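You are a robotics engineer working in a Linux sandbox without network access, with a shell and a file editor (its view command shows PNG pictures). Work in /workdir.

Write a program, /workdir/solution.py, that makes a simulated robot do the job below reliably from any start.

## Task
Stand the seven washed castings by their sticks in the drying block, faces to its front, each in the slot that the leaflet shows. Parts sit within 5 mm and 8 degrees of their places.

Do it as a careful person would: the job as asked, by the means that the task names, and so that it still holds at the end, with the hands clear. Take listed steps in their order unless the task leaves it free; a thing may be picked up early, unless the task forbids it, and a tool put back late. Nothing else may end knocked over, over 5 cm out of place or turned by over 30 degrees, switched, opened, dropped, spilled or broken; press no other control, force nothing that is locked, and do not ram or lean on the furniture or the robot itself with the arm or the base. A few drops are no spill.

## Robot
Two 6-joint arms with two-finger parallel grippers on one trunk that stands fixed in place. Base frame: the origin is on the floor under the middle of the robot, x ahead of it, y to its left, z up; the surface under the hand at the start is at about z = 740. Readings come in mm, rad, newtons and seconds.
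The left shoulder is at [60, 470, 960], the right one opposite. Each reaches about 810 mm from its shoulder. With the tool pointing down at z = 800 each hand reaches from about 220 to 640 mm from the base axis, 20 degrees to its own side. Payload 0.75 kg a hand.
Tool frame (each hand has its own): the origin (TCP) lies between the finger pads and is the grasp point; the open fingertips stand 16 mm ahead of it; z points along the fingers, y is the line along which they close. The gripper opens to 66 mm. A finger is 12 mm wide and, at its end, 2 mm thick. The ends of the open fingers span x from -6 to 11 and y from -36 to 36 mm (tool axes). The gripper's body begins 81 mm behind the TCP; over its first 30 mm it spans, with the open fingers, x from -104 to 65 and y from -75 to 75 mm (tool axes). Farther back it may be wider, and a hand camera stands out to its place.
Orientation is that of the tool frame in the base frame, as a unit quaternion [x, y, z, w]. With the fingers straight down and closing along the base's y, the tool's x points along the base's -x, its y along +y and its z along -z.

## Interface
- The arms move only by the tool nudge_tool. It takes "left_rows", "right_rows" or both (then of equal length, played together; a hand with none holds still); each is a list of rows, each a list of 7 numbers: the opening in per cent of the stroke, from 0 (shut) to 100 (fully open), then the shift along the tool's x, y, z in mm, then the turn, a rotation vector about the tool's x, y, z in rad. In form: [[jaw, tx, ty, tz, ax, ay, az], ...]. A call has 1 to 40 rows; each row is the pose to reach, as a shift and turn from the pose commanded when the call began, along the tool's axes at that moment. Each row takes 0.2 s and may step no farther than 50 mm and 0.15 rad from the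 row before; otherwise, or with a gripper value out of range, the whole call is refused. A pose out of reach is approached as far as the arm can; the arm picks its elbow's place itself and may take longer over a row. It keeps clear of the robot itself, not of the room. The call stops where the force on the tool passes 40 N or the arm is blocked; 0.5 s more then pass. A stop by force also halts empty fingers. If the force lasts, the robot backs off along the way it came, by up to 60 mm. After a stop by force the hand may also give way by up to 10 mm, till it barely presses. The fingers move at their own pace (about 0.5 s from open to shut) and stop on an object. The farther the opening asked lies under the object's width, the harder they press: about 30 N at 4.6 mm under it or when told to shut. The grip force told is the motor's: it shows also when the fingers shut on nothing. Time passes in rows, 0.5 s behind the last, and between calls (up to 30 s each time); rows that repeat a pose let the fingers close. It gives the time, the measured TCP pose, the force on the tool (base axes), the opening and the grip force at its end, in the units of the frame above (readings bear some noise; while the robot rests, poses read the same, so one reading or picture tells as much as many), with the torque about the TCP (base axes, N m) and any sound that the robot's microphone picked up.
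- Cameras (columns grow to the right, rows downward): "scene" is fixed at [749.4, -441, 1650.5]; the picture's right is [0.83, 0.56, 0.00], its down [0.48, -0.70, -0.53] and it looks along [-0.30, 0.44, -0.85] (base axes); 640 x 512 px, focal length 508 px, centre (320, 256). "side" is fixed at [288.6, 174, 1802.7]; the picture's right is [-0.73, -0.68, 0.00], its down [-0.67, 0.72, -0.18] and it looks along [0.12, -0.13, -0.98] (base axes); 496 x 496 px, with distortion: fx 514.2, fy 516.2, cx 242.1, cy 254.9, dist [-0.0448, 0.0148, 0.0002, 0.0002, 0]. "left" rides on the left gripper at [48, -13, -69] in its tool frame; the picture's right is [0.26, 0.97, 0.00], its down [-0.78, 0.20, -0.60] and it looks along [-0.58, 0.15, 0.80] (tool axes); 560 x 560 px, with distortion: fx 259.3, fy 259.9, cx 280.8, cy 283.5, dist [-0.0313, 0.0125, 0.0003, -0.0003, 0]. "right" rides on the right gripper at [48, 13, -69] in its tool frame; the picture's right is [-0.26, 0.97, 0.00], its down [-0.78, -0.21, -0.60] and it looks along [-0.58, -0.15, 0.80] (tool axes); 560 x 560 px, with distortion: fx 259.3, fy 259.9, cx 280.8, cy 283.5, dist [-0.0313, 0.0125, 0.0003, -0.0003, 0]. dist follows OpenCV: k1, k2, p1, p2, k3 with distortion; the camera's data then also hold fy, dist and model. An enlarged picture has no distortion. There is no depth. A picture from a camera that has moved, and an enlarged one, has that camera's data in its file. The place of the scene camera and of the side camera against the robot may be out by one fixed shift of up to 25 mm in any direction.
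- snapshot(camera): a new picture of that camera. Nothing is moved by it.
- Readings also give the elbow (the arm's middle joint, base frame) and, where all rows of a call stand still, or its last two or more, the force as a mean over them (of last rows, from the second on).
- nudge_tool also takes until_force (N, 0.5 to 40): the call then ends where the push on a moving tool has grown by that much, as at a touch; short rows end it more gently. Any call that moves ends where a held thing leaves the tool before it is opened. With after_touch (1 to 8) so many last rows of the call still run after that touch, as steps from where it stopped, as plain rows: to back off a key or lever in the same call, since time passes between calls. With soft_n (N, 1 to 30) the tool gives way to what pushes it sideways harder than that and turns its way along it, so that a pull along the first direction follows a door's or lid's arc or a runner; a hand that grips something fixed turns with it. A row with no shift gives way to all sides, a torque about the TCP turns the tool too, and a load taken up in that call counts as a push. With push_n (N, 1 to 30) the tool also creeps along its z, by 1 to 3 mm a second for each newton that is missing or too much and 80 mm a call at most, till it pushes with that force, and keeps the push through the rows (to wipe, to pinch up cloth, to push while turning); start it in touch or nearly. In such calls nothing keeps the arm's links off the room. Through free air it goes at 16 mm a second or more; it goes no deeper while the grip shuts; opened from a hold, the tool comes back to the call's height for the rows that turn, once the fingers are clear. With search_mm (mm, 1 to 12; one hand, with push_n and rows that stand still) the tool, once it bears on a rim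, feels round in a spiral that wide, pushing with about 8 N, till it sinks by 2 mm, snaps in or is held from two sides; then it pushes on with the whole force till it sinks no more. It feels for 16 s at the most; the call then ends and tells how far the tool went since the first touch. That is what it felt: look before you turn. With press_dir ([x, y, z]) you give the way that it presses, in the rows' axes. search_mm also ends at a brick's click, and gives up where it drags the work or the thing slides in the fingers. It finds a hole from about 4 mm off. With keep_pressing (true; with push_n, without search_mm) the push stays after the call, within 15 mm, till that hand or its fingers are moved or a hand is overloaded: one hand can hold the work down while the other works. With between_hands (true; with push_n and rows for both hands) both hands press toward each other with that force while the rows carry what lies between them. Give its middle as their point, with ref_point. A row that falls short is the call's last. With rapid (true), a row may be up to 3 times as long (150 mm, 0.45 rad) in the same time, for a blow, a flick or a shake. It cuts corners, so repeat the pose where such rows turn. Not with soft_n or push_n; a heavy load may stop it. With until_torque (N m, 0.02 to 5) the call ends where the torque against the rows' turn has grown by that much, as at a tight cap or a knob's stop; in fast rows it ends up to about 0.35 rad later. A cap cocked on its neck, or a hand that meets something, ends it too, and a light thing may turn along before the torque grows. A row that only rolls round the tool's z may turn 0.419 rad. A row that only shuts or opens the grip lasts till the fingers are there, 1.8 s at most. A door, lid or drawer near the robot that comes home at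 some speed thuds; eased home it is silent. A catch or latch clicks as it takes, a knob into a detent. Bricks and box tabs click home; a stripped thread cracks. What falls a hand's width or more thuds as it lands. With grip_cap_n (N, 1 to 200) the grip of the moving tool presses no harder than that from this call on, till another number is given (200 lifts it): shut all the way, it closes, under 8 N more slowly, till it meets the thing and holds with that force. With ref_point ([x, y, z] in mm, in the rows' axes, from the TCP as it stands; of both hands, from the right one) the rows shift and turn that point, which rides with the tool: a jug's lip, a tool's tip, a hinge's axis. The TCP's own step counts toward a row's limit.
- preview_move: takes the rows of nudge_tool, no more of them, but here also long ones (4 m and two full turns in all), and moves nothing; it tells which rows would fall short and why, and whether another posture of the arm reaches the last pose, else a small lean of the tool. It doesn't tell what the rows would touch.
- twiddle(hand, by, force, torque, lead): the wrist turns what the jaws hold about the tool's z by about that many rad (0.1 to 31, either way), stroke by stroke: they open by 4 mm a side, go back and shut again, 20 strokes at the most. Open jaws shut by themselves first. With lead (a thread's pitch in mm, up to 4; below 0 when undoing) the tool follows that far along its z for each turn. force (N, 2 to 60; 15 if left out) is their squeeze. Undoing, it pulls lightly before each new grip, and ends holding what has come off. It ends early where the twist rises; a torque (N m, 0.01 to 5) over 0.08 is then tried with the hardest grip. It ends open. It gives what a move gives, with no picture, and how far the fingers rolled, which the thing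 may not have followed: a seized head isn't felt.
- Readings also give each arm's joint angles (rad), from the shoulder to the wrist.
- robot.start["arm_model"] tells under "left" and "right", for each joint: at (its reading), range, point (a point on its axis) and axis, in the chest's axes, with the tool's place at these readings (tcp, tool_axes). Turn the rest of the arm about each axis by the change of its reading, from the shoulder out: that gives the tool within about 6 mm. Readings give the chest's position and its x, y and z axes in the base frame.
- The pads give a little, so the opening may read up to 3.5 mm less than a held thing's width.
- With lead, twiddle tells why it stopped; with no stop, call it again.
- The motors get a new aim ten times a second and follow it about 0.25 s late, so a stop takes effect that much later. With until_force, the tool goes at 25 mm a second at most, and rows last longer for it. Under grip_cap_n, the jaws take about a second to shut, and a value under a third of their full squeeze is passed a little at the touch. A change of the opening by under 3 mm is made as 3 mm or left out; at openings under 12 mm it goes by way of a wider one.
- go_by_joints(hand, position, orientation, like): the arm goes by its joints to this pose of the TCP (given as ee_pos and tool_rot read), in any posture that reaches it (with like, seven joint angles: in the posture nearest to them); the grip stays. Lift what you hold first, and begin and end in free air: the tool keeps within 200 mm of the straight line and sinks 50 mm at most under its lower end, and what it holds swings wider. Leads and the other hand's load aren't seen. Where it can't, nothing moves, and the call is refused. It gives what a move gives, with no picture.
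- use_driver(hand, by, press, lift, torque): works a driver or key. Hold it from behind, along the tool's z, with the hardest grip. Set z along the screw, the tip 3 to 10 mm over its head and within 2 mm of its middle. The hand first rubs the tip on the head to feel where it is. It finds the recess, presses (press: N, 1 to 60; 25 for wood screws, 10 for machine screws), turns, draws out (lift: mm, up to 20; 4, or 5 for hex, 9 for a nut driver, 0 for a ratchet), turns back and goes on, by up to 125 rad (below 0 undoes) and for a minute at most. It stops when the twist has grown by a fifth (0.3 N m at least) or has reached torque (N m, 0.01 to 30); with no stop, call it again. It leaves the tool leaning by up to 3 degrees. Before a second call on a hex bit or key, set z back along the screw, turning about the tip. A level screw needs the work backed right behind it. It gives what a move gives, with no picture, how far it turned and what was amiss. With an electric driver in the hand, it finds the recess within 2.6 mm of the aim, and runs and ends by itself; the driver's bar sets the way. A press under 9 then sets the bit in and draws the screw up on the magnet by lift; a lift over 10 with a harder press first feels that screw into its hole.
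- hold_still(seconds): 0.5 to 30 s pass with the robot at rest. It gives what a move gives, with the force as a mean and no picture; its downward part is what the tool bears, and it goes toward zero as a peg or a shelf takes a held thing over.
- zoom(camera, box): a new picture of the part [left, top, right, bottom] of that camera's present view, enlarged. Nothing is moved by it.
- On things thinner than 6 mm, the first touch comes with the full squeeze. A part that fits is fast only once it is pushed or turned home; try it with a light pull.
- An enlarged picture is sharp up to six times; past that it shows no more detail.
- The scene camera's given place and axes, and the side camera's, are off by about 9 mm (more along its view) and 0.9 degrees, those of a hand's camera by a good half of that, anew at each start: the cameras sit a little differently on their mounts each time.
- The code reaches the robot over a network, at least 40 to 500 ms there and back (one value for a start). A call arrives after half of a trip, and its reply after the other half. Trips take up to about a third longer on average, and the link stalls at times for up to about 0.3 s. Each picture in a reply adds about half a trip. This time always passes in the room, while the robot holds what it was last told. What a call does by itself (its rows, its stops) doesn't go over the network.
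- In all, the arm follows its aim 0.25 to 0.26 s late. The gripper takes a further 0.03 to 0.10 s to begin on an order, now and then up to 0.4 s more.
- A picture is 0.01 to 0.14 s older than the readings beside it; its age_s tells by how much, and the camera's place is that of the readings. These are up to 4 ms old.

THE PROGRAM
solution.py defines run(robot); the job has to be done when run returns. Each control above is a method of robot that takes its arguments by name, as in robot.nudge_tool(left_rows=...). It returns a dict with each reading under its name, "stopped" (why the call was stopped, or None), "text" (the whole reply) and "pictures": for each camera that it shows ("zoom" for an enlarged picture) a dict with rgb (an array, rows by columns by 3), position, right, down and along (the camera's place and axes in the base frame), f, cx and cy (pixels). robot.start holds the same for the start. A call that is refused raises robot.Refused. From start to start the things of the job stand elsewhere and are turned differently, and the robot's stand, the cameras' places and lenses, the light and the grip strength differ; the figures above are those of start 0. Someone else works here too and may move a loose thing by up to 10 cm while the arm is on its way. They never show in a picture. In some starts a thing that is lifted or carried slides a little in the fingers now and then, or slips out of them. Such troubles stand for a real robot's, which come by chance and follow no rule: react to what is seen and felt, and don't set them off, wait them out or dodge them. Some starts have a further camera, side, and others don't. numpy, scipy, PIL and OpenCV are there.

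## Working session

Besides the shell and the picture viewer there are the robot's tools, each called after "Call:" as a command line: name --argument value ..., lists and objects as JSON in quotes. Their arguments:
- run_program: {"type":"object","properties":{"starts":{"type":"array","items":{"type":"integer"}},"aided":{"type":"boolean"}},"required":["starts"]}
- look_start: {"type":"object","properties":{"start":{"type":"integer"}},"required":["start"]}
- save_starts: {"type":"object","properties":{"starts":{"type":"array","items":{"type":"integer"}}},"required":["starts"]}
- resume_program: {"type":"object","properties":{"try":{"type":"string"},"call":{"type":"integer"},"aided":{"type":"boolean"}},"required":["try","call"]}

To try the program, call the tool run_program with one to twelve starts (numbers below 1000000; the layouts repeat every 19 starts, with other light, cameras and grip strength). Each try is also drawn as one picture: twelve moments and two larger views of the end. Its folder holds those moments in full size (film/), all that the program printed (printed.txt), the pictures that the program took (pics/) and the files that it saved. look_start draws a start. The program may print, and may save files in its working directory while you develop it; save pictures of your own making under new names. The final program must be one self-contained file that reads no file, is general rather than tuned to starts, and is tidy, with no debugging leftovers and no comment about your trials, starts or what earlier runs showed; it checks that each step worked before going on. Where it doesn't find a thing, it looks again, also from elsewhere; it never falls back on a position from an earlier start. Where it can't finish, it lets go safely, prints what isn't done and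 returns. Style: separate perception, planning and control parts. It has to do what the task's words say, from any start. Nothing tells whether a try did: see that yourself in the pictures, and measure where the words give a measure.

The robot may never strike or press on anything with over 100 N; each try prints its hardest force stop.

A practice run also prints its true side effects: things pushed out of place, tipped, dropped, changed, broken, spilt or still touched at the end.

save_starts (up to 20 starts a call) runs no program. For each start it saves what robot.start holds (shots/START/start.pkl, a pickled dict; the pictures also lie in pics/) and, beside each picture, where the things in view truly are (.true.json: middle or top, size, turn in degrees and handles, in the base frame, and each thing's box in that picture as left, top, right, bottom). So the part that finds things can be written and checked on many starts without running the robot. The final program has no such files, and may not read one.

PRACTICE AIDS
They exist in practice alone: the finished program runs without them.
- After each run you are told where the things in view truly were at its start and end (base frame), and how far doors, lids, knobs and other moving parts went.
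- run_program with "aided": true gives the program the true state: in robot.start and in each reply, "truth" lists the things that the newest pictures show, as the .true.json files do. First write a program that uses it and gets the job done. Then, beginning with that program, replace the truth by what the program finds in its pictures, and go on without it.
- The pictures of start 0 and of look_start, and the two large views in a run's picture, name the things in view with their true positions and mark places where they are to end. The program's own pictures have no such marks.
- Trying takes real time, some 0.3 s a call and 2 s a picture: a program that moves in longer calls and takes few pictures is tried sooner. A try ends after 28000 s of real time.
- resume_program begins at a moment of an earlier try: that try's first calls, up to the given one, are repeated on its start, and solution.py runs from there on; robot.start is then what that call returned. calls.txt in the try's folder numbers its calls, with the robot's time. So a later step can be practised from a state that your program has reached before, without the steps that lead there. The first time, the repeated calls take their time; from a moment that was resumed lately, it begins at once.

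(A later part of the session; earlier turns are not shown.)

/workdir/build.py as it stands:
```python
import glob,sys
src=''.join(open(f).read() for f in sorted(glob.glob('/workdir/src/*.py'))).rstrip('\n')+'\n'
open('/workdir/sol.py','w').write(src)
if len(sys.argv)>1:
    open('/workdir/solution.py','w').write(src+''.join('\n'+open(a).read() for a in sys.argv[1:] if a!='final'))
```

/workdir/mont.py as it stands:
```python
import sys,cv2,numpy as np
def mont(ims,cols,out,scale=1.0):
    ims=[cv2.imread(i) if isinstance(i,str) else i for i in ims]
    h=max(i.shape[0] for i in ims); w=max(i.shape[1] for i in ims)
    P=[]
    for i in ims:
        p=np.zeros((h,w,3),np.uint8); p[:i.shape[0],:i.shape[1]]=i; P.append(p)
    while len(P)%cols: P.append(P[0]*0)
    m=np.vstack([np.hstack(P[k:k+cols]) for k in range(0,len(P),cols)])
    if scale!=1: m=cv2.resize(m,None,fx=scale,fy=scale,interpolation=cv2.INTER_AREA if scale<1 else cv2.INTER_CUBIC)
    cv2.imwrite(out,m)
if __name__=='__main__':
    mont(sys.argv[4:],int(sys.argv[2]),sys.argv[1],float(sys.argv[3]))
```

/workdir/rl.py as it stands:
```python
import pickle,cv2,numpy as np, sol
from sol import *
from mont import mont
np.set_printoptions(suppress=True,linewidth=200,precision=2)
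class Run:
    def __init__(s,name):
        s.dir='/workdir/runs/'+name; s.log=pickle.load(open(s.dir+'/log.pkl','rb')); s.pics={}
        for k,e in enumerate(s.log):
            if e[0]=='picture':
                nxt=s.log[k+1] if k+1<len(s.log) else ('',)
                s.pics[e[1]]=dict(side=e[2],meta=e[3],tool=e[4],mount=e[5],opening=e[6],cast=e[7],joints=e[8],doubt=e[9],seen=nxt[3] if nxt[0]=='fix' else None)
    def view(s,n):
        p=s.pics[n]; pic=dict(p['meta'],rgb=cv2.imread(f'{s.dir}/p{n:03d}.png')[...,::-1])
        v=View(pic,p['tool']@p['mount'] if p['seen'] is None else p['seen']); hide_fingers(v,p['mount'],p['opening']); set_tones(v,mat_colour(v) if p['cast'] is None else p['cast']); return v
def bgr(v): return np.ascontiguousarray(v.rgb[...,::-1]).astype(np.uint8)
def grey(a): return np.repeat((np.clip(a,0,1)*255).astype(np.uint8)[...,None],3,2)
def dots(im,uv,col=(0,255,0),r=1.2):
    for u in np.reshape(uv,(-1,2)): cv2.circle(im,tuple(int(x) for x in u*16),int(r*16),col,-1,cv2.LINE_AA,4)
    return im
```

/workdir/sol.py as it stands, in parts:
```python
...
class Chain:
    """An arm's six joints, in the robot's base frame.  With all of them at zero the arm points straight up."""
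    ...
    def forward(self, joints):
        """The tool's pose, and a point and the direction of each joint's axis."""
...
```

```bash
cd /workdir && cat > t3.py <<'E'
from rl import *
import sys,glob
np.set_printoptions(precision=1)
st=pickle.load(open('shots/0/start.pkl','rb'))
ch={h:Chain(st['arm_model'][h],st['chest position']) for h in ('left','right')}
def load(c,q):
    T,P,A=c.forward(q); hand=T[:3,3]-130*T[:3,2]
    m=[(hand,1.0,6),((P[2]+P[4])/2,0.9,3),((P[1]+P[2])/2,0.8,2)]
    return np.array([sum(w*np.cross(p-P[j],(0,0,-1))@A[j] for p,w,n in m if j<n) for j in range(6)])/1000
rows=[]
for name in sys.argv[1:]:
    R=Run(name.split('/')[-1]); prev={}; L=[e for e in R.log if e[0]=='play']
    for k,e in enumerate(L):
        h=e[1]; nxt=next((x for x in L[k+1:] if x[1]==h),None)
        if h in prev and nxt is not None and abs(e[2][h+'_contact_force'][2])<4 and not e[2]['stopped']:
            dq=e[4]-prev[h][4]; ld=load(ch[h],e[4])
            for j in range(6):
                if abs(dq[j])>0.02 and np.sign(nxt[5][j])==np.sign(dq[j]): rows.append((j,np.sign(dq[j]),ld[j],1e3*(e[4][j]-e[3][j]),hash(name+h)%1000,abs(dq[j])))
        prev[h]=e
rows=np.array(rows)
for j in range(6):
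    for s in (1,-1):
        r=rows[(rows[:,0]==j)&(rows[:,1]==s)]; A=np.c_[np.ones(len(r)),r[:,2]] if j else np.ones((len(r),1))
        c=np.linalg.lstsq(A,r[:,3],rcond=None)[0]; res=r[:,3]-A@c
        print(j+1,s,len(r),'coef',c,'load',np.percentile(r[:,2],[5,95])*100,'rms',res.std().round(1),'per arm',np.array([res[r[:,4]==g].mean() for g in np.unique(r[:,4])]))
E
python t3.py runs/012_*
```

```text
1 1 173 coef [-2.2] load [0. 0.] rms 2.3 per arm [-0.7  0.1  1.2  1.8 -0.8 -1. ]
1 -1 124 coef [3.4] load [0. 0.] rms 3.6 per arm [-0.6  0.  -0.3  3.8  1.1 -2.4]
2 1 226 coef [-5.3 10.4] load [ 44.6 106.2] rms 3.8 per arm [ 0.   2.4 -1.6  1.8 -0.2 -0.2]
2 -1 112 coef [11.3 38.6] load [ 40.3 105.9] rms 3.5 per arm [-2.9  0.7 -0.8  0.7  0.8  3.6]
3 1 111 coef [-20.8  46.3] load [39.  41.9] rms 3.8 per arm [ 0.4 -2.2  2.8  0.  -0.7  1.6]
3 -1 220 coef [ 7.  19.3] load [39.1 43. ] rms 6.7 per arm [ 0.2 -4.6  2.1 -2.5 -0.4  1. ]
4 1 132 coef [ -1.4 154.7] load [-2.9  0.3] rms 2.2 per arm [ 0.4 -0.4 -0.5 -1.1  0.5  0.6]
4 -1 92 coef [  1.7 152.4] load [-1.9  2.7] rms 2.4 per arm [ 0.1 -0.3 -0.1  0.1 -0.1  0.7]
5 1 180 coef [ -2.9 157.6] load [-2.  -0.3] rms 4.7 per arm [-0.1  3.6 -1.4 -1.3 -0.8  0. ]
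5 -1 74 coef [ 3.4 37.6] load [-2.   0.2] rms 4.2 per arm [ 2.5  2.5 -1.9  0.8  0.1 -4.3]
6 1 206 coef [   -2.8 55450.3] load [0. 0.] rms 3.4 per arm [-0.9 -0.4  0.3  1.7  0.9 -1.6]
6 -1 127 coef [    3.6 -2559.8] load [-0.  0.] rms 4.2 per arm [-0.8  0.2 -0.1  4.2  0.5 -1. ]
```

```bash
cd /workdir && wc -l src/*.py dev.py build.py
```

```text
   25 src/00_head.py
   95 src/10_things.py
   98 src/20_geometry.py
   99 src/30_view.py
  128 src/32_edges.py
  122 src/34_board.py
  246 src/36_find.py
   96 src/38_held.py
   95 src/40_chain.py
  132 src/45_room.py
  140 src/50_plan.py
  203 src/60_arm.py
  236 src/70_job.py
   34 dev.py
    5 build.py
 1754 total
```

```bash
cd /workdir && cat src/00_head.py src/10_things.py src/20_geometry.py src/30_view.py
```

```text
"""Stand seven washed castings, by their sticks, in the drying block.

The file has five parts: what the things look like, small geometry helpers, perception, planning and control;
the job itself comes last.  Lengths are in mm and angles in rad.  Poses are 4x4 matrices.  The world frame is
the work board's: its origin lies on the floor under the board's middle, x points away from the robot, y to
the left and z up.
"""
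import copy
import functools
import itertools
from dataclasses import dataclass, replace

import cv2
import numpy as np
from scipy import ndimage
from scipy.optimize import least_squares, linprog, minimize
from scipy.spatial import ConvexHull
from scipy.spatial.transform import Rotation

DEG = np.pi / 180



def trace(*words):
    pass

# ======================================================================================================
# The things
# ======================================================================================================

TABLE_Z, BOARD_Z, RAIL_Z, BLOCK_Z = 740.0, 751.0, 760.0, 791.0
BOARD_HALF = np.array([115.0, 450.0])
GRID_ORIGIN, GRID_PITCH, BOLD_EVERY = np.array([15.0, 0.0]), 10.0, 5
RAIL_WIDTH = 8.0
# Each pair of rails: x of the near and of the far one, y of their right and left ends.
RAILS = ((-30.0, 52.0, 240.0, 420.0), (-100.0, -13.0, -120.0, 160.0), (-30.0, 52.0, -430.0, -250.0))

BLOCK_HALF = np.array([40.0, 180.0])
SLOT_FRAME_HALF = np.array([5.6, 9.5])
DOT_OFFSET, DOT_RADIUS = 20.0, 6.93
SLOT_DEPTH, MARK_THICKNESS = 25.0, 0.2

STICK_HALF_WIDTH, STICK_HALF_THICK = 5.0, 1.0
STICK_CLEAN, STICK_LENGTH = 64.0, 112.0
FACE_Z = 6.5


@dataclass(frozen=True)
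class Casting:
    """A casting on its stick.  Its frame: origin at the stick's tip, x up the stick, z out of the face."""
    name: str
    colour: str
    outline: tuple
    stick_top: float
    slot: tuple
    step: int


def _mirrored(points):
    return tuple((x, -y) for x, y in reversed(points))


def _symmetric(half):
    return half + _mirrored(half)


_WALL = ((90.5, -24.4), (129.0, -24.4), (129.0, -19.5), (102.0, 23.0), (102.0, 31.6), (90.5, 31.6))
_STONE_PORTAL = _symmetric(((120.3, 22.0), (114.3, 22.0), (114.3, 46.3), (52.5, 46.3), (52.5, 32.3), (57.0, 33.5),
                            (70.0, 37.3), (80.0, 38.3), (88.0, 37.0), (94.0, 33.0), (99.0, 26.0), (102.5, 16.0),
                            (104.0, 5.0)))
_BRICK_PORTAL = _symmetric(((115.0, 51.7), (48.5, 51.7), (48.5, 28.5), (60.0, 32.5), (72.0, 34.3), (82.0, 32.5),
                            (89.0, 27.0), (94.0, 18.0), (97.4, 5.0)))
_BRIDGE = _symmetric(((115.0, 63.2), (50.0, 63.2), (50.0, 36.2), (85.5, 36.2), (91.5, 26.0), (95.5, 15.0), (97.3, 5.0)))

# The leaflet: step 2 fills the back row, step 3 the front row.  Slots are given in the block's frame (x to its
# back, y to the left as seen from its front); the dot beside each slot has the colour of its casting.
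CASTINGS = (
    Casting("left-hand stone wall", "stone", _WALL, 90.5, (22.0, 135.0), 2),
    Casting("right-hand stone wall", "stone", _mirrored(_WALL), 90.5, (22.0, 45.0), 2),
    Casting("left-hand brick wall", "brick", _WALL, 90.5, (22.0, -45.0), 2),
    Casting("right-hand brick wall", "brick", _mirrored(_WALL), 90.5, (22.0, -135.0), 2),
    Casting("stone portal", "stone", _STONE_PORTAL, 100.0, (-22.0, 125.0), 3),
    Casting("brick portal", "brick", _BRICK_PORTAL, 97.5, (-22.0, 12.0), 3),
    Casting("bridge face", "sand", _BRIDGE, 97.5, (-22.0, -118.0), 3),
)


# Brightness, red-green and yellow-blue tone against the mat (see tones), and how far each may stray.
COLOURS = {
    "stick": ((-0.2, 0.245, 0.11), (0.5, 0.06, 0.05)),
    "held stick": ((-0.6, 0.27, 0.13), (1.1, 0.11, 0.10)),
    "wash": ((-0.95, 0.21, -0.33), (0.6, 0.12, 0.12)),
    "stone": ((-0.65, 0.10, -0.11), (0.6, 0.06, 0.07)),
    "brick": ((-0.55, 0.69, 0.21), (0.7, 0.22, 0.14)),
    "sand": ((-0.3, 0.18, 0.27), (0.5, 0.08, 0.10)),
    "block": ((-0.6, 0.26, 0.165), (0.6, 0.08, 0.06)),
    "frame": ((-1.5, 0.06, 0.0), (1.0, 0.14, 0.11)),
    "stone dot": ((-0.3, 0.03, -0.05), (0.8, 0.11, 0.11)),
    "brick dot": ((-0.5, 0.62, 0.16), (0.8, 0.2, 0.15)),
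    "sand dot": ((-0.2, 0.16, 0.25), (0.7, 0.08, 0.08)),
}

# The outline that a hand's camera sees of a finger's end, in the tool frame, y counted from the pad outwards.
FINGER_OUTLINE = np.array([[12.2, 9.0, -4.0], [9.2, 2.4, 10.7], [7.5, 1.1, 16.2], [-2.9, 1.0, 16.1], [-9.7, 2.8, -4.0]])
FINGER_BODY = np.vstack([FINGER_OUTLINE, [[7.5, 3.0, 16.2], [19.0, 26.0, -42.0], [19.0, 1.0, -42.0], [-25.0, 5.0, -50.0],
                                          [-25.0, 30.0, -50.0]]])
FINGER_ROOT = np.array([[x, y, z] for x, z in ((20.0, -36.0), (0.0, -40.0), (22.0, -50.0)) for y in (6.0, 45.0)])
FULL_OPENING = 66.0
PAD = np.array([2.0, 0.0, 9.0])

# The hand as convex pieces, each with the room that it needs.  A piece is a list of cross-sections
# (z, least x, greatest x, least y, greatest y) in the tool frame; a finger's y counts from its pad outwards.
FINGER_PIECES = ((0.5, ((16.2, -3, 7.5, 0, 3), (-4, -10, 12.2, 0, 10))),
                 (3.0, ((-4, -10, 12.2, 0, 10), (-45, -25, 20, 0, 32), (-81, -25, 22, 0, 45))))
HAND_PIECES = ((8.0, ((-81, -30, 35, -75, 75), (-111, -30, 35, -75, 75))),
               (7.0, ((-58, 36, 65, -32, 32), (-111, 30, 65, -32, 32))),
               (9.0, ((-80, -66, -60, -22, 22), (-96, -104, -25, -22, 22), (-117, -112, -25, -22, 22), (-145, -70, -25, -22, 22))),
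               (10.0, ((-111, -38, 38, -38, 38), (-235, -38, 38, -38, 38))))
# The plate that the robot stands on: its front and its top, in the base frame.
STAND_X, STAND_Z = 190.0, 833.0

# ======================================================================================================
# Geometry
# ======================================================================================================

def frame(position=(0, 0, 0), rotation=None):
    pose = np.eye(4)
    pose[:3, 3] = position
    if rotation is not None:
        pose[:3, :3] = rotation
    return pose


def turn(vector):
    """The rotation matrix of a rotation vector."""
    return cv2.Rodrigues(np.asarray(vector, float))[0]


def turn_vector(rotation):
    return Rotation.from_matrix(rotation).as_rotvec()


def flat(x, y, yaw, z=0.0):
    return frame((x, y, z), turn((0, 0, yaw)))


def yaw_of(pose):
    return np.arctan2(pose[1, 0], pose[0, 0])


def inverse(pose):
    return frame(-pose[:3, 3] @ pose[:3, :3], pose[:3, :3].T)


def apply(pose, points):
    return np.asarray(points, float) @ pose[:3, :3].T + pose[:3, 3]


def nudged(pose, change):
    """The pose shifted by change[:3] and turned about its own origin by change[3:], both in the outer axes."""
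    return frame(pose[:3, 3] + change[:3], turn(change[3:]) @ pose[:3, :3])


def difference(pose, start):
    """The change that nudges start to pose."""
    return np.r_[pose[:3, 3] - start[:3, 3], turn_vector(pose[:3, :3] @ start[:3, :3].T)]


def raised(pose, height):
    return frame(pose[:3, 3] + (0, 0, height), pose[:3, :3])


def unit(vectors):
    return vectors / np.maximum(np.linalg.norm(vectors, axis=-1, keepdims=True), 1e-12)


def at_height(points, z):
    points = np.asarray(points, float)
    return np.concatenate([points, np.broadcast_to(z, points.shape[:-1])[..., None]], axis=-1)


def rectangle(centre, half):
    return np.asarray(centre) + np.array([[-1, -1], [1, -1], [1, 1], [-1, 1]]) * half


def along_line(corners, step, margin=0.0, closed=True):
    """Evenly spread points on a polygon's sides, clear of its corners, and the sides' directions there."""
    corners = np.asarray(corners, float)
    points, directions = [], []
    for a, b in zip(corners if closed else corners[:-1], np.roll(corners, -1, axis=0)):
        length = np.linalg.norm(b - a)
        count = max(1, round((length - 2 * margin) / step))
        distances = margin + (np.arange(count) + 0.5) * (length - 2 * margin) / count
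        points.append(a + distances[:, None] * unit(b - a))
        directions.append(np.tile(unit(b - a), (count, 1)))
    return np.vstack(points), np.vstack(directions)


def rail_outlines():
    return [rectangle((x, (y0 + y1) / 2), np.array([RAIL_WIDTH, y1 - y0]) / 2)
            for near, far, y0, y1 in RAILS for x in (near, far)]



def circle(centre, radius, start=0.0, end=2 * np.pi, count=17):
    angles = np.linspace(start, end, count)
    return np.asarray(centre) + radius * np.c_[np.cos(angles), np.sin(angles)]


def stick_outline(length):
    """The stick from its round tip up to this length, counter-clockwise as every outline here."""
    tip = circle((STICK_HALF_WIDTH, 0), STICK_HALF_WIDTH, np.pi / 2, 3 * np.pi / 2, 17)
    return np.vstack([(length, STICK_HALF_WIDTH), tip, (length, -STICK_HALF_WIDTH)])


def edges_of(outline, z, step, margin=0.0, closed=True):
    points, ways = along_line(outline, step, margin, closed)
    return at_height(points, z), at_height(ways, 0.0)

# ======================================================================================================
# Perception
# ======================================================================================================

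def picture_pose(picture):
    """The camera's pose as the robot tells it (x right, y down, z along the view)."""
    u, _, vt = np.linalg.svd(np.column_stack([picture["right"], picture["down"], picture["along"]]))
    return frame(picture["position"], u @ vt)


class View:
    """A picture with its lens, the camera's pose, and a mask of what the fingers hide."""

    def __init__(self, picture, pose):
        self.rgb = np.asarray(picture["rgb"], np.float32)
        self.tone = None
        self.focal = np.array([picture["f"], picture.get("fy", picture["f"])])
        self.centre = np.array([picture["cx"], picture["cy"]]) - 0.5
        self.dist = np.array(picture.get("dist", np.zeros(5)), float)
        self.pose = pose
        self.clear = np.ones(self.rgb.shape[:2], np.float32)

    def at(self, pose):
        other = copy.copy(self)
        other.pose = pose
        return other

    def project(self, points):
        local = (points - self.pose[:3, 3]) @ self.pose[:3, :3]
        depth = np.maximum(local[..., 2], 1e-3)
        x, y = local[..., 0] / depth, local[..., 1] / depth
        k1, k2, p1, p2, _ = self.dist
        r2 = np.minimum(x * x + y * y, 4.0)
        gain = 1 + k1 * r2 + k2 * r2 * r2
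        bent = np.stack([x * gain + 2 * p1 * x * y + p2 * (r2 + 2 * x * x),
                         y * gain + 2 * p2 * x * y + p1 * (r2 + 2 * y * y)], axis=-1)
        return np.clip(bent * self.focal + self.centre, -9e3, 9e3)

    def rays(self, pixels):
        """The directions of pixels in the camera's own axes."""
        bent = ((pixels - self.centre) / self.focal).reshape(-1, 1, 2)
        return at_height(cv2.undistortPoints(bent, np.eye(3), self.dist).reshape(-1, 2), 1.0)

    def sample(self, image, pixels):
        """An image's values at these pixels; zero outside it."""
        shape = pixels.shape[:-1]
        count = int(np.prod(shape))
        packed = np.zeros((-(-max(count, 1) // 1024) * 1024, 2), np.float32)
        packed[:count] = pixels.reshape(-1, 2)
        values = cv2.remap(image, packed.reshape(-1, 1024, 2), None, cv2.INTER_LINEAR)
        return values.reshape(len(packed), -1)[:count].reshape(shape + image.shape[2:])

    def sees(self, points):
        return self.sample(self.clear, self.project(points)) > 0.99


def on_plane(camera, rays, z):
    """Where rays, given in the camera's axes, meet the level plane at height z."""
    directions = rays @ camera[:3, :3].T
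    return camera[:3, 3] + directions * ((z - camera[2, 3]) / np.minimum(directions[:, 2], -1e-3))[:, None]


def tones(rgb, white):
    """Brightness, red-green and yellow-blue tone of each pixel, as logarithms against the mat's grey."""
    red, green, blue = np.moveaxis(np.log((rgb + 6) / (white + 6)), -1, 0)
    return np.stack([(red + green + blue) / 3, red - green, green - blue], axis=-1).astype(np.float32)


def mat_colour(view):
    """The mat is the coolest of the bright things in a picture of the board."""
    pixels = cv2.GaussianBlur(view.rgb, (0, 0), 2)[view.clear > 0.99]
    level = pixels.mean(axis=1)
    pixels = pixels[level > 0.7 * np.percentile(level, 90)]
    warmth = np.log(pixels[:, 0] / np.maximum(pixels[:, 2], 1))
    return np.median(pixels[warmth < np.percentile(warmth, 3) + 0.04], axis=0)



def set_tones(view, cast):
    """Give a view its tones.  cast is the mat's colour in this camera; the exposure changes from picture to picture."""
    smooth = cv2.GaussianBlur(view.rgb, (0, 0), 1.0)
    tone = tones(smooth, cast)
    levels = tone[..., 0][(np.hypot(tone[..., 1], tone[..., 2]) < 0.05) & (view.clear > 0.99)]
    if len(levels) < 3000:
        levels = tone[..., 0][view.clear > 0.99] + 0.15
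    view.tone = tones(smooth, cast * np.exp(np.percentile(levels, 70)))


def likeness(view, colour):
    """How well each pixel has this colour, from 0 to 1."""
    middle, stray = np.float32(COLOURS[colour])
    return 1 / (1 + (((view.tone - middle) / stray) ** 2).sum(axis=-1) ** 2)


def tint(view, colour):
    """How far each pixel's tone has gone from grey (0) towards this colour (1), whatever its brightness."""
    tone = np.float32(COLOURS[colour][0][1:])
    return view.tone[..., 1:] @ tone / (tone @ tone)
```

```bash
cd /workdir && cat src/32_edges.py src/34_board.py
```

```text
# ---- fitting a model's edges to a picture ------------------------------------------------------------

def edge_points(view, image, points, ways, reach, blur):
    """Look across each edge, reach pixels to both sides, for the image's steepest step.

    A one-channel image has to fall towards the right of an edge's way; one of three channels may change in any
    way.  Gives the steps' pixels, the edges' normals and the steps' heights.
    """
    pixels = view.project(points)
    along = unit(view.project(points + 0.1 * ways) - pixels)
    normals = along[:, ::-1] * (-1, 1)
    margin = int(np.ceil(6 * blur))
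    offsets = np.arange(-2 * int(reach) - margin - 2, 2 * int(reach) + margin + 3) / 2
    spots = (pixels[:, None, None] + offsets[:, None, None] * normals[:, None, None]
             + np.linspace(-3, 3, 7)[:, None] * blur * along[:, None, None])
    slopes = ndimage.gaussian_filter1d(view.sample(image, spots).mean(axis=2), 2 * blur, axis=1, order=1) * 5 * blur
    slopes = -slopes if image.ndim == 2 else np.linalg.norm(slopes, axis=-1)
    clear = view.sample(view.clear, spots[:, :, 3]) > 0.99
    clear = ndimage.minimum_filter1d(clear, margin + 1, axis=1)[:, margin:-margin]
    slopes, offsets = slopes[:, margin:-margin], offsets[margin:-margin]
    peaks = (slopes[:, 1:-1] >= slopes[:, :-2]) & (slopes[:, 1:-1] > slopes[:, 2:]) & clear[:, 1:-1]
    merit = peaks * slopes[:, 1:-1] * np.exp(-0.5 * (offsets[1:-1] / reach) ** 2)
    rows, best = np.arange(len(points)), np.argmax(merit, axis=1) + 1
    before, peak, after = (slopes[rows, best + k] for k in (-1, 0, 1))
    shift = offsets[best] + 0.25 * (after - before) / np.maximum(2 * peak - before - after, 1e-9)
    heights = np.where((merit.max(axis=1) > 0) & clear[:, len(offsets) // 2], peak, 0.0)
    return pixels + normals * np.where(heights > 0, shift, 0)[:, None], normals, heights


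def derivative(function, at, steps):
    value = function(at)
    return np.column_stack([(function(at + step) - value) / step.sum() for step in np.diag(steps)])


def settle(misses, start, doubt, noise):
    """The change, with zero as its prior and doubt as that prior's covariance, that makes the misses small.

    Gives the change, its covariance and which of the misses fit.
    """
    change, firmness = start, np.linalg.inv(doubt)
    steps = 0.01 * np.sqrt(np.diag(doubt))
    for width in (8, 4, 2, 1.5, 1.5):
        values, slopes = misses(change) / noise, derivative(misses, change, steps) / np.reshape(noise, (-1, 1))
        weighted = slopes.T / (1 + (values / width) ** 2)
        spread = np.linalg.inv(weighted @ slopes + firmness)
        change = change - spread @ (weighted @ values + firmness @ change)
    return change, spread, np.abs(misses(change) / noise) < 2.5


def fit_edges(groups, doubt, reaches, noise=0.3):
    """Fit a model to pictures.

    Each group is (view, image, least step, model); model(change) gives its edge points, their ways and the view's
    pose.  reaches and noise are in mm.  Gives the change, its covariance and the share of each group that fits.
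    """
    change = np.zeros(len(doubt))
    for reach in reaches:
        found = []
        for view, image, least, model in groups:
            points, ways, pose = model(change)
            scale = view.focal[0] / np.median(np.linalg.norm(points - pose[:3, 3], axis=1))
            pixels, normals, heights = edge_points(view.at(pose), image, points, ways, max(2.0, reach * scale),
                                                   float(np.clip(0.1 * reach * scale, 1.0, 3.0)))
            found.append((heights > least, pixels, normals, scale, view.at(pose).sees(points).sum()))

        def misses(change):
            values = []
            for (view, _, _, model), (used, pixels, normals, scale, _) in zip(groups, found):
                points, _, pose = model(change)
                values.append(((view.at(pose).project(points) - pixels) * normals).sum(axis=1)[used] / scale)
            return np.concatenate(values)

        change, spread, fits = settle(misses, change, doubt, max(noise, reach / 6))
    counts = np.cumsum([used.sum() for used, *_ in found])[:-1]
    return change, spread, [part.sum() / max(seen, 0.3 * len(used)) for part, (used, *_, seen) in zip(np.split(fits, counts), found)]


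def spread_of(shift, angle):
    """The covariance of a pose that is in doubt by this shift and this angle along each axis."""
    return np.diag(np.r_[np.broadcast_to(shift, 3), np.broadcast_to(angle, 3)] ** 2)


# ---- the camera's place on the hand, from the fingers' outlines ----------------------------------------

def on_finger(points, opening, side):
    return (points + (0, opening / 2, 0)) * (1, side, 1)


def hide_fingers(view, mount, opening):
    """Mark in a hand camera's view what the fingers hide."""
    hidden = np.zeros(view.clear.shape, np.uint8)
    for side, shape in itertools.product((1, -1), (FINGER_BODY, FINGER_ROOT)):
        corners = on_finger(shape, opening, side)
        points = np.vstack([np.linspace(a, b, 5) for a, b in itertools.combinations(corners, 2)])
        cv2.fillConvexPoly(hidden, cv2.convexHull(np.int32(view.at(mount).project(points))), 1)
    hidden[max(0, int(view.centre[1] + 0.45 * view.focal[1])):] = 1
    margin = 2 * int(view.focal[0] / 130) + 1
    view.clear = 1 - cv2.dilate(hidden, np.ones((margin, margin))).astype(np.float32)


def locate_mount(views, openings):
    """The camera's pose in the tool frame, from views, in that frame, of the fingers before something bright."""
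    points, ways = along_line(FINGER_OUTLINE, 2.5, 0.5, closed=False)
    greys = [cv2.GaussianBlur(view.rgb.mean(axis=2), (0, 0), 1.0) for view in views]
    greys = [np.minimum(grey / np.percentile(grey, 70), 0.7) for grey in greys]

    def contrast(shift):
        total = 0.0
        for view, grey, opening, side in ((*seen, side) for seen in zip(views, greys, openings) for side in (1, -1)):
            moved, edge = view.at(nudged(view.pose, np.r_[shift, 0, 0, 0])), on_finger(points, opening, side)
            pixels = moved.project(edge)
            across = side * unit(moved.project(edge + 0.1 * ways * (1, side, 1)) - pixels)[:, ::-1] * (-1, 1)
            steps = np.array([4, 8, 14])[:, None, None] * across
            total += ((view.sample(grey, pixels + steps) - view.sample(grey, pixels - steps))
                      * view.sample(view.clear, pixels - steps)).sum()
        return total

    sight = views[0].pose[:3, :3]
    tries = itertools.product(np.arange(-12, 13, 2), np.arange(-12, 13, 2), np.arange(-20, 21, 5))
    shift = max((sight @ np.array(shift) for shift in tries), key=contrast)
    start = nudged(views[0].pose, np.r_[shift, 0, 0, 0])
    groups = [(view, -side * grey, 0.1, lambda change, opening=opening, side=side:
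               (on_finger(points, opening, side), ways * (1, side, 1), nudged(start, change)))
              for view, grey, opening in zip(views, greys, openings) for side in (1, -1)]
    change, _, shares = fit_edges(groups, spread_of(6.0, 0.25 * DEG), (3.0, 1.5, 0.7), noise=0.15)
    return nudged(start, change) if min(shares) > 0.5 else None

# ---- the camera's pose, from the grid on the board ---------------------------------------------------

def mat_mask(view):
    tone = cv2.GaussianBlur(view.tone, (0, 0), 1.1)
    return (np.hypot(tone[..., 1], tone[..., 2]) < 0.085) & (tone[..., 0] > -0.9) & (view.clear > 0.99)


def grid_points(view, mask):
    """Points on thin bright lines: their rays, the normals of the planes through those lines, their strengths."""
    sigma = float(np.clip(0.7 * view.focal[0] / (view.pose[2, 3] - BOARD_Z), 1.1, 3.0))
    grey = np.log(view.rgb.mean(axis=2) + 8)
    gx, gy, xx, xy, yy = (ndimage.gaussian_filter(grey, sigma, order=order)
                          for order in ((0, 1), (1, 0), (0, 2), (1, 1), (2, 0)))
    spread = np.hypot((xx - yy) / 2, xy)
    across, lengthwise = spread - (xx + yy) / 2, spread + (xx + yy) / 2
    angle = 0.5 * np.arctan2(-2 * ndimage.gaussian_filter(xy, 1.5 * sigma), ndimage.gaussian_filter(yy - xx, 1.5 * sigma))
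    normal = np.stack([np.cos(angle), np.sin(angle)], axis=-1)
    offset = (gx * normal[..., 0] + gy * normal[..., 1]) / np.maximum(across, 1e-9)
    strength = across * sigma ** 2
    keep = (ndimage.binary_erosion(mask, iterations=int(2 * sigma) + 1) & (np.abs(offset) < 0.55)
            & (strength > 0.004) & (np.abs(lengthwise) < 0.5 * across))
    rows, columns = np.nonzero(keep)
    if len(rows) < 200:
        return None
    pixels = np.c_[columns, rows] + offset[keep][:, None] * normal[keep]
    rays = view.rays(pixels)
    planes = unit(np.cross(rays, view.rays(pixels + normal[keep][:, ::-1] * (-1, 1))))
    near = np.linalg.norm(on_plane(view.pose, rays, BOARD_Z) - view.pose[:3, 3], axis=1) < 1.8 * (view.pose[2, 3] - BOARD_Z)
    best = np.argsort(-strength[keep] * near)[:min(6000, near.sum())]
    return (rays[best], planes[best], strength[keep][best]) if len(best) >= 200 else None


def fit_grid(camera, rays, planes):
    """The camera's pose up to whole grid squares, each point's axis and line, and whether it lies on that line."""
    index = np.arange(len(rays))
    normals, sights = planes @ camera[:3, :3].T, unit(rays) @ camera[:3, :3].T
    runs = np.argmin(np.abs(normals[:, :2]), axis=1)
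    axis = 1 - runs

    def slants(change):
        rotation = turn(change).T
        return (normals @ rotation)[index, runs] / np.sqrt(1 - (sights @ rotation)[index, runs] ** 2)

    change = np.zeros(3)
    for scale in (0.1, 0.04):
        change = least_squares(lambda w: np.r_[slants(w), np.tile(0.3 * w, 20)], change, loss="cauchy", f_scale=scale).x
    camera = frame(camera[:3, 3], turn(change) @ camera[:3, :3])
    straight = np.abs(slants(change)) < 0.2

    def squares(change):
        spots = on_plane(nudged(camera, change), rays, BOARD_Z)[index, axis]
        return (spots - GRID_ORIGIN[axis]) / GRID_PITCH

    def phases(free, weights):
        waves = weights * np.exp(2j * np.pi * squares(np.r_[0, 0, free[0], free[1:] * DEG / 4]))
        return np.array([waves[axis == 0].sum(), waves[axis == 1].sum()])

    spots = on_plane(camera, rays, BOARD_Z)
    distance = np.linalg.norm(spots - np.median(spots[straight], axis=0), axis=1)
    inner = straight & (distance < np.percentile(distance, 40))
    heights = np.arange(-0.2, 0.2, 0.004) * (camera[2, 3] - BOARD_Z)
    free = max((np.array([height, 0, 0, 0]) for height in heights), key=lambda f: np.abs(phases(f, inner)).sum())
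    for weights in (inner, straight):
        free = minimize(lambda f: -np.abs(phases(f, weights)).sum(), free, method="Nelder-Mead",
                        options=dict(initial_simplex=np.vstack([free, free + 1.5 * np.eye(4)]), xatol=0.1, fatol=1)).x
    change = np.r_[-np.angle(phases(free, straight)) / (2 * np.pi) * GRID_PITCH, free[0], free[1:] * DEG / 4]

    def misses(change):
        return ((squares(change) + 0.5) % 1 - 0.5) * GRID_PITCH

    for scale in (1.0, 0.5):
        fit = least_squares(lambda c: misses(c)[straight], change, loss="cauchy", f_scale=scale, x_scale=[1] * 3 + [0.01] * 3)
        change = fit.x
    good = straight & (np.abs(misses(change)) < 1.0)
    spread = np.linalg.pinv(fit.jac.T @ fit.jac) * 0.35 ** 2 * good.sum() / 40
    return nudged(camera, change), spread, axis, np.round(squares(change)).astype(int), good


def board_landmarks():
    """Pairs of points, one on the mat and one just off it, along the board's rim and the rails."""
    points, ways = along_line(rectangle((0, 0), BOARD_HALF), 8)
    outward = ways[:, ::-1] * (1, -1)
    on_mat, off_mat = [at_height(points - 4 * outward, BOARD_Z)], [at_height(points + 7 * outward, BOARD_Z)]
    for outline in rail_outlines():
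        points, ways = along_line(outline, 4)
        outward = ways[:, ::-1] * (1, -1)
        on_mat.append(at_height(points + 9 * outward, RAIL_Z))
        off_mat.append(at_height(points - 4 * outward, RAIL_Z))
    return np.vstack(on_mat), np.vstack(off_mat)


def locate_on_board(view, doubt):
    """The camera's pose from the mat's grid, and its covariance.  The view's pose may be off by about doubt (mm)."""
    mask = mat_mask(view)
    found = grid_points(view, mask)
    if found is None:
        return None
    rays, planes, strength = found
    camera, spread, axis, line, good = fit_grid(view.pose, rays, planes)
    if good.mean() < 0.45 or min(good[axis == 0].sum(), good[axis == 1].sum()) < 60:
        return None
    bold = np.zeros((2, BOLD_EVERY))
    for a, k in itertools.product(range(2), range(BOLD_EVERY)):
        chosen = good & (axis == a) & ((line + k) % BOLD_EVERY == 0)
        if chosen.sum() > 15:
            bold[a, k] = np.log(np.median(strength[chosen]) / np.median(strength[good & (axis == a)]))
    on_mat, off_mat = board_landmarks()
    mat = mask.astype(np.float32)
    other = view.clear * (1 - mat)

    def score(steps):
        shifted = view.at(nudged(camera, np.r_[GRID_PITCH * np.array(steps), 0, 0, 0, 0]))
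        on, off = shifted.project(on_mat), shifted.project(off_mat)
        agreement = (view.sample(mat, on) * view.sample(other, off) - view.sample(mat, off)).sum()
        strayed = np.linalg.norm(shifted.pose[:2, 3] - view.pose[:2, 3]) / doubt
        return agreement / 12 + 15 * (bold[0, steps[0] % BOLD_EVERY] + bold[1, steps[1] % BOLD_EVERY]) - strayed ** 2 / 2

    reach = int(3 * doubt / GRID_PITCH) + 1
    steps = max(itertools.product(range(-reach, reach + 1), repeat=2), key=score)
    return nudged(camera, np.r_[GRID_PITCH * np.array(steps), 0, 0, 0, 0]), spread
```

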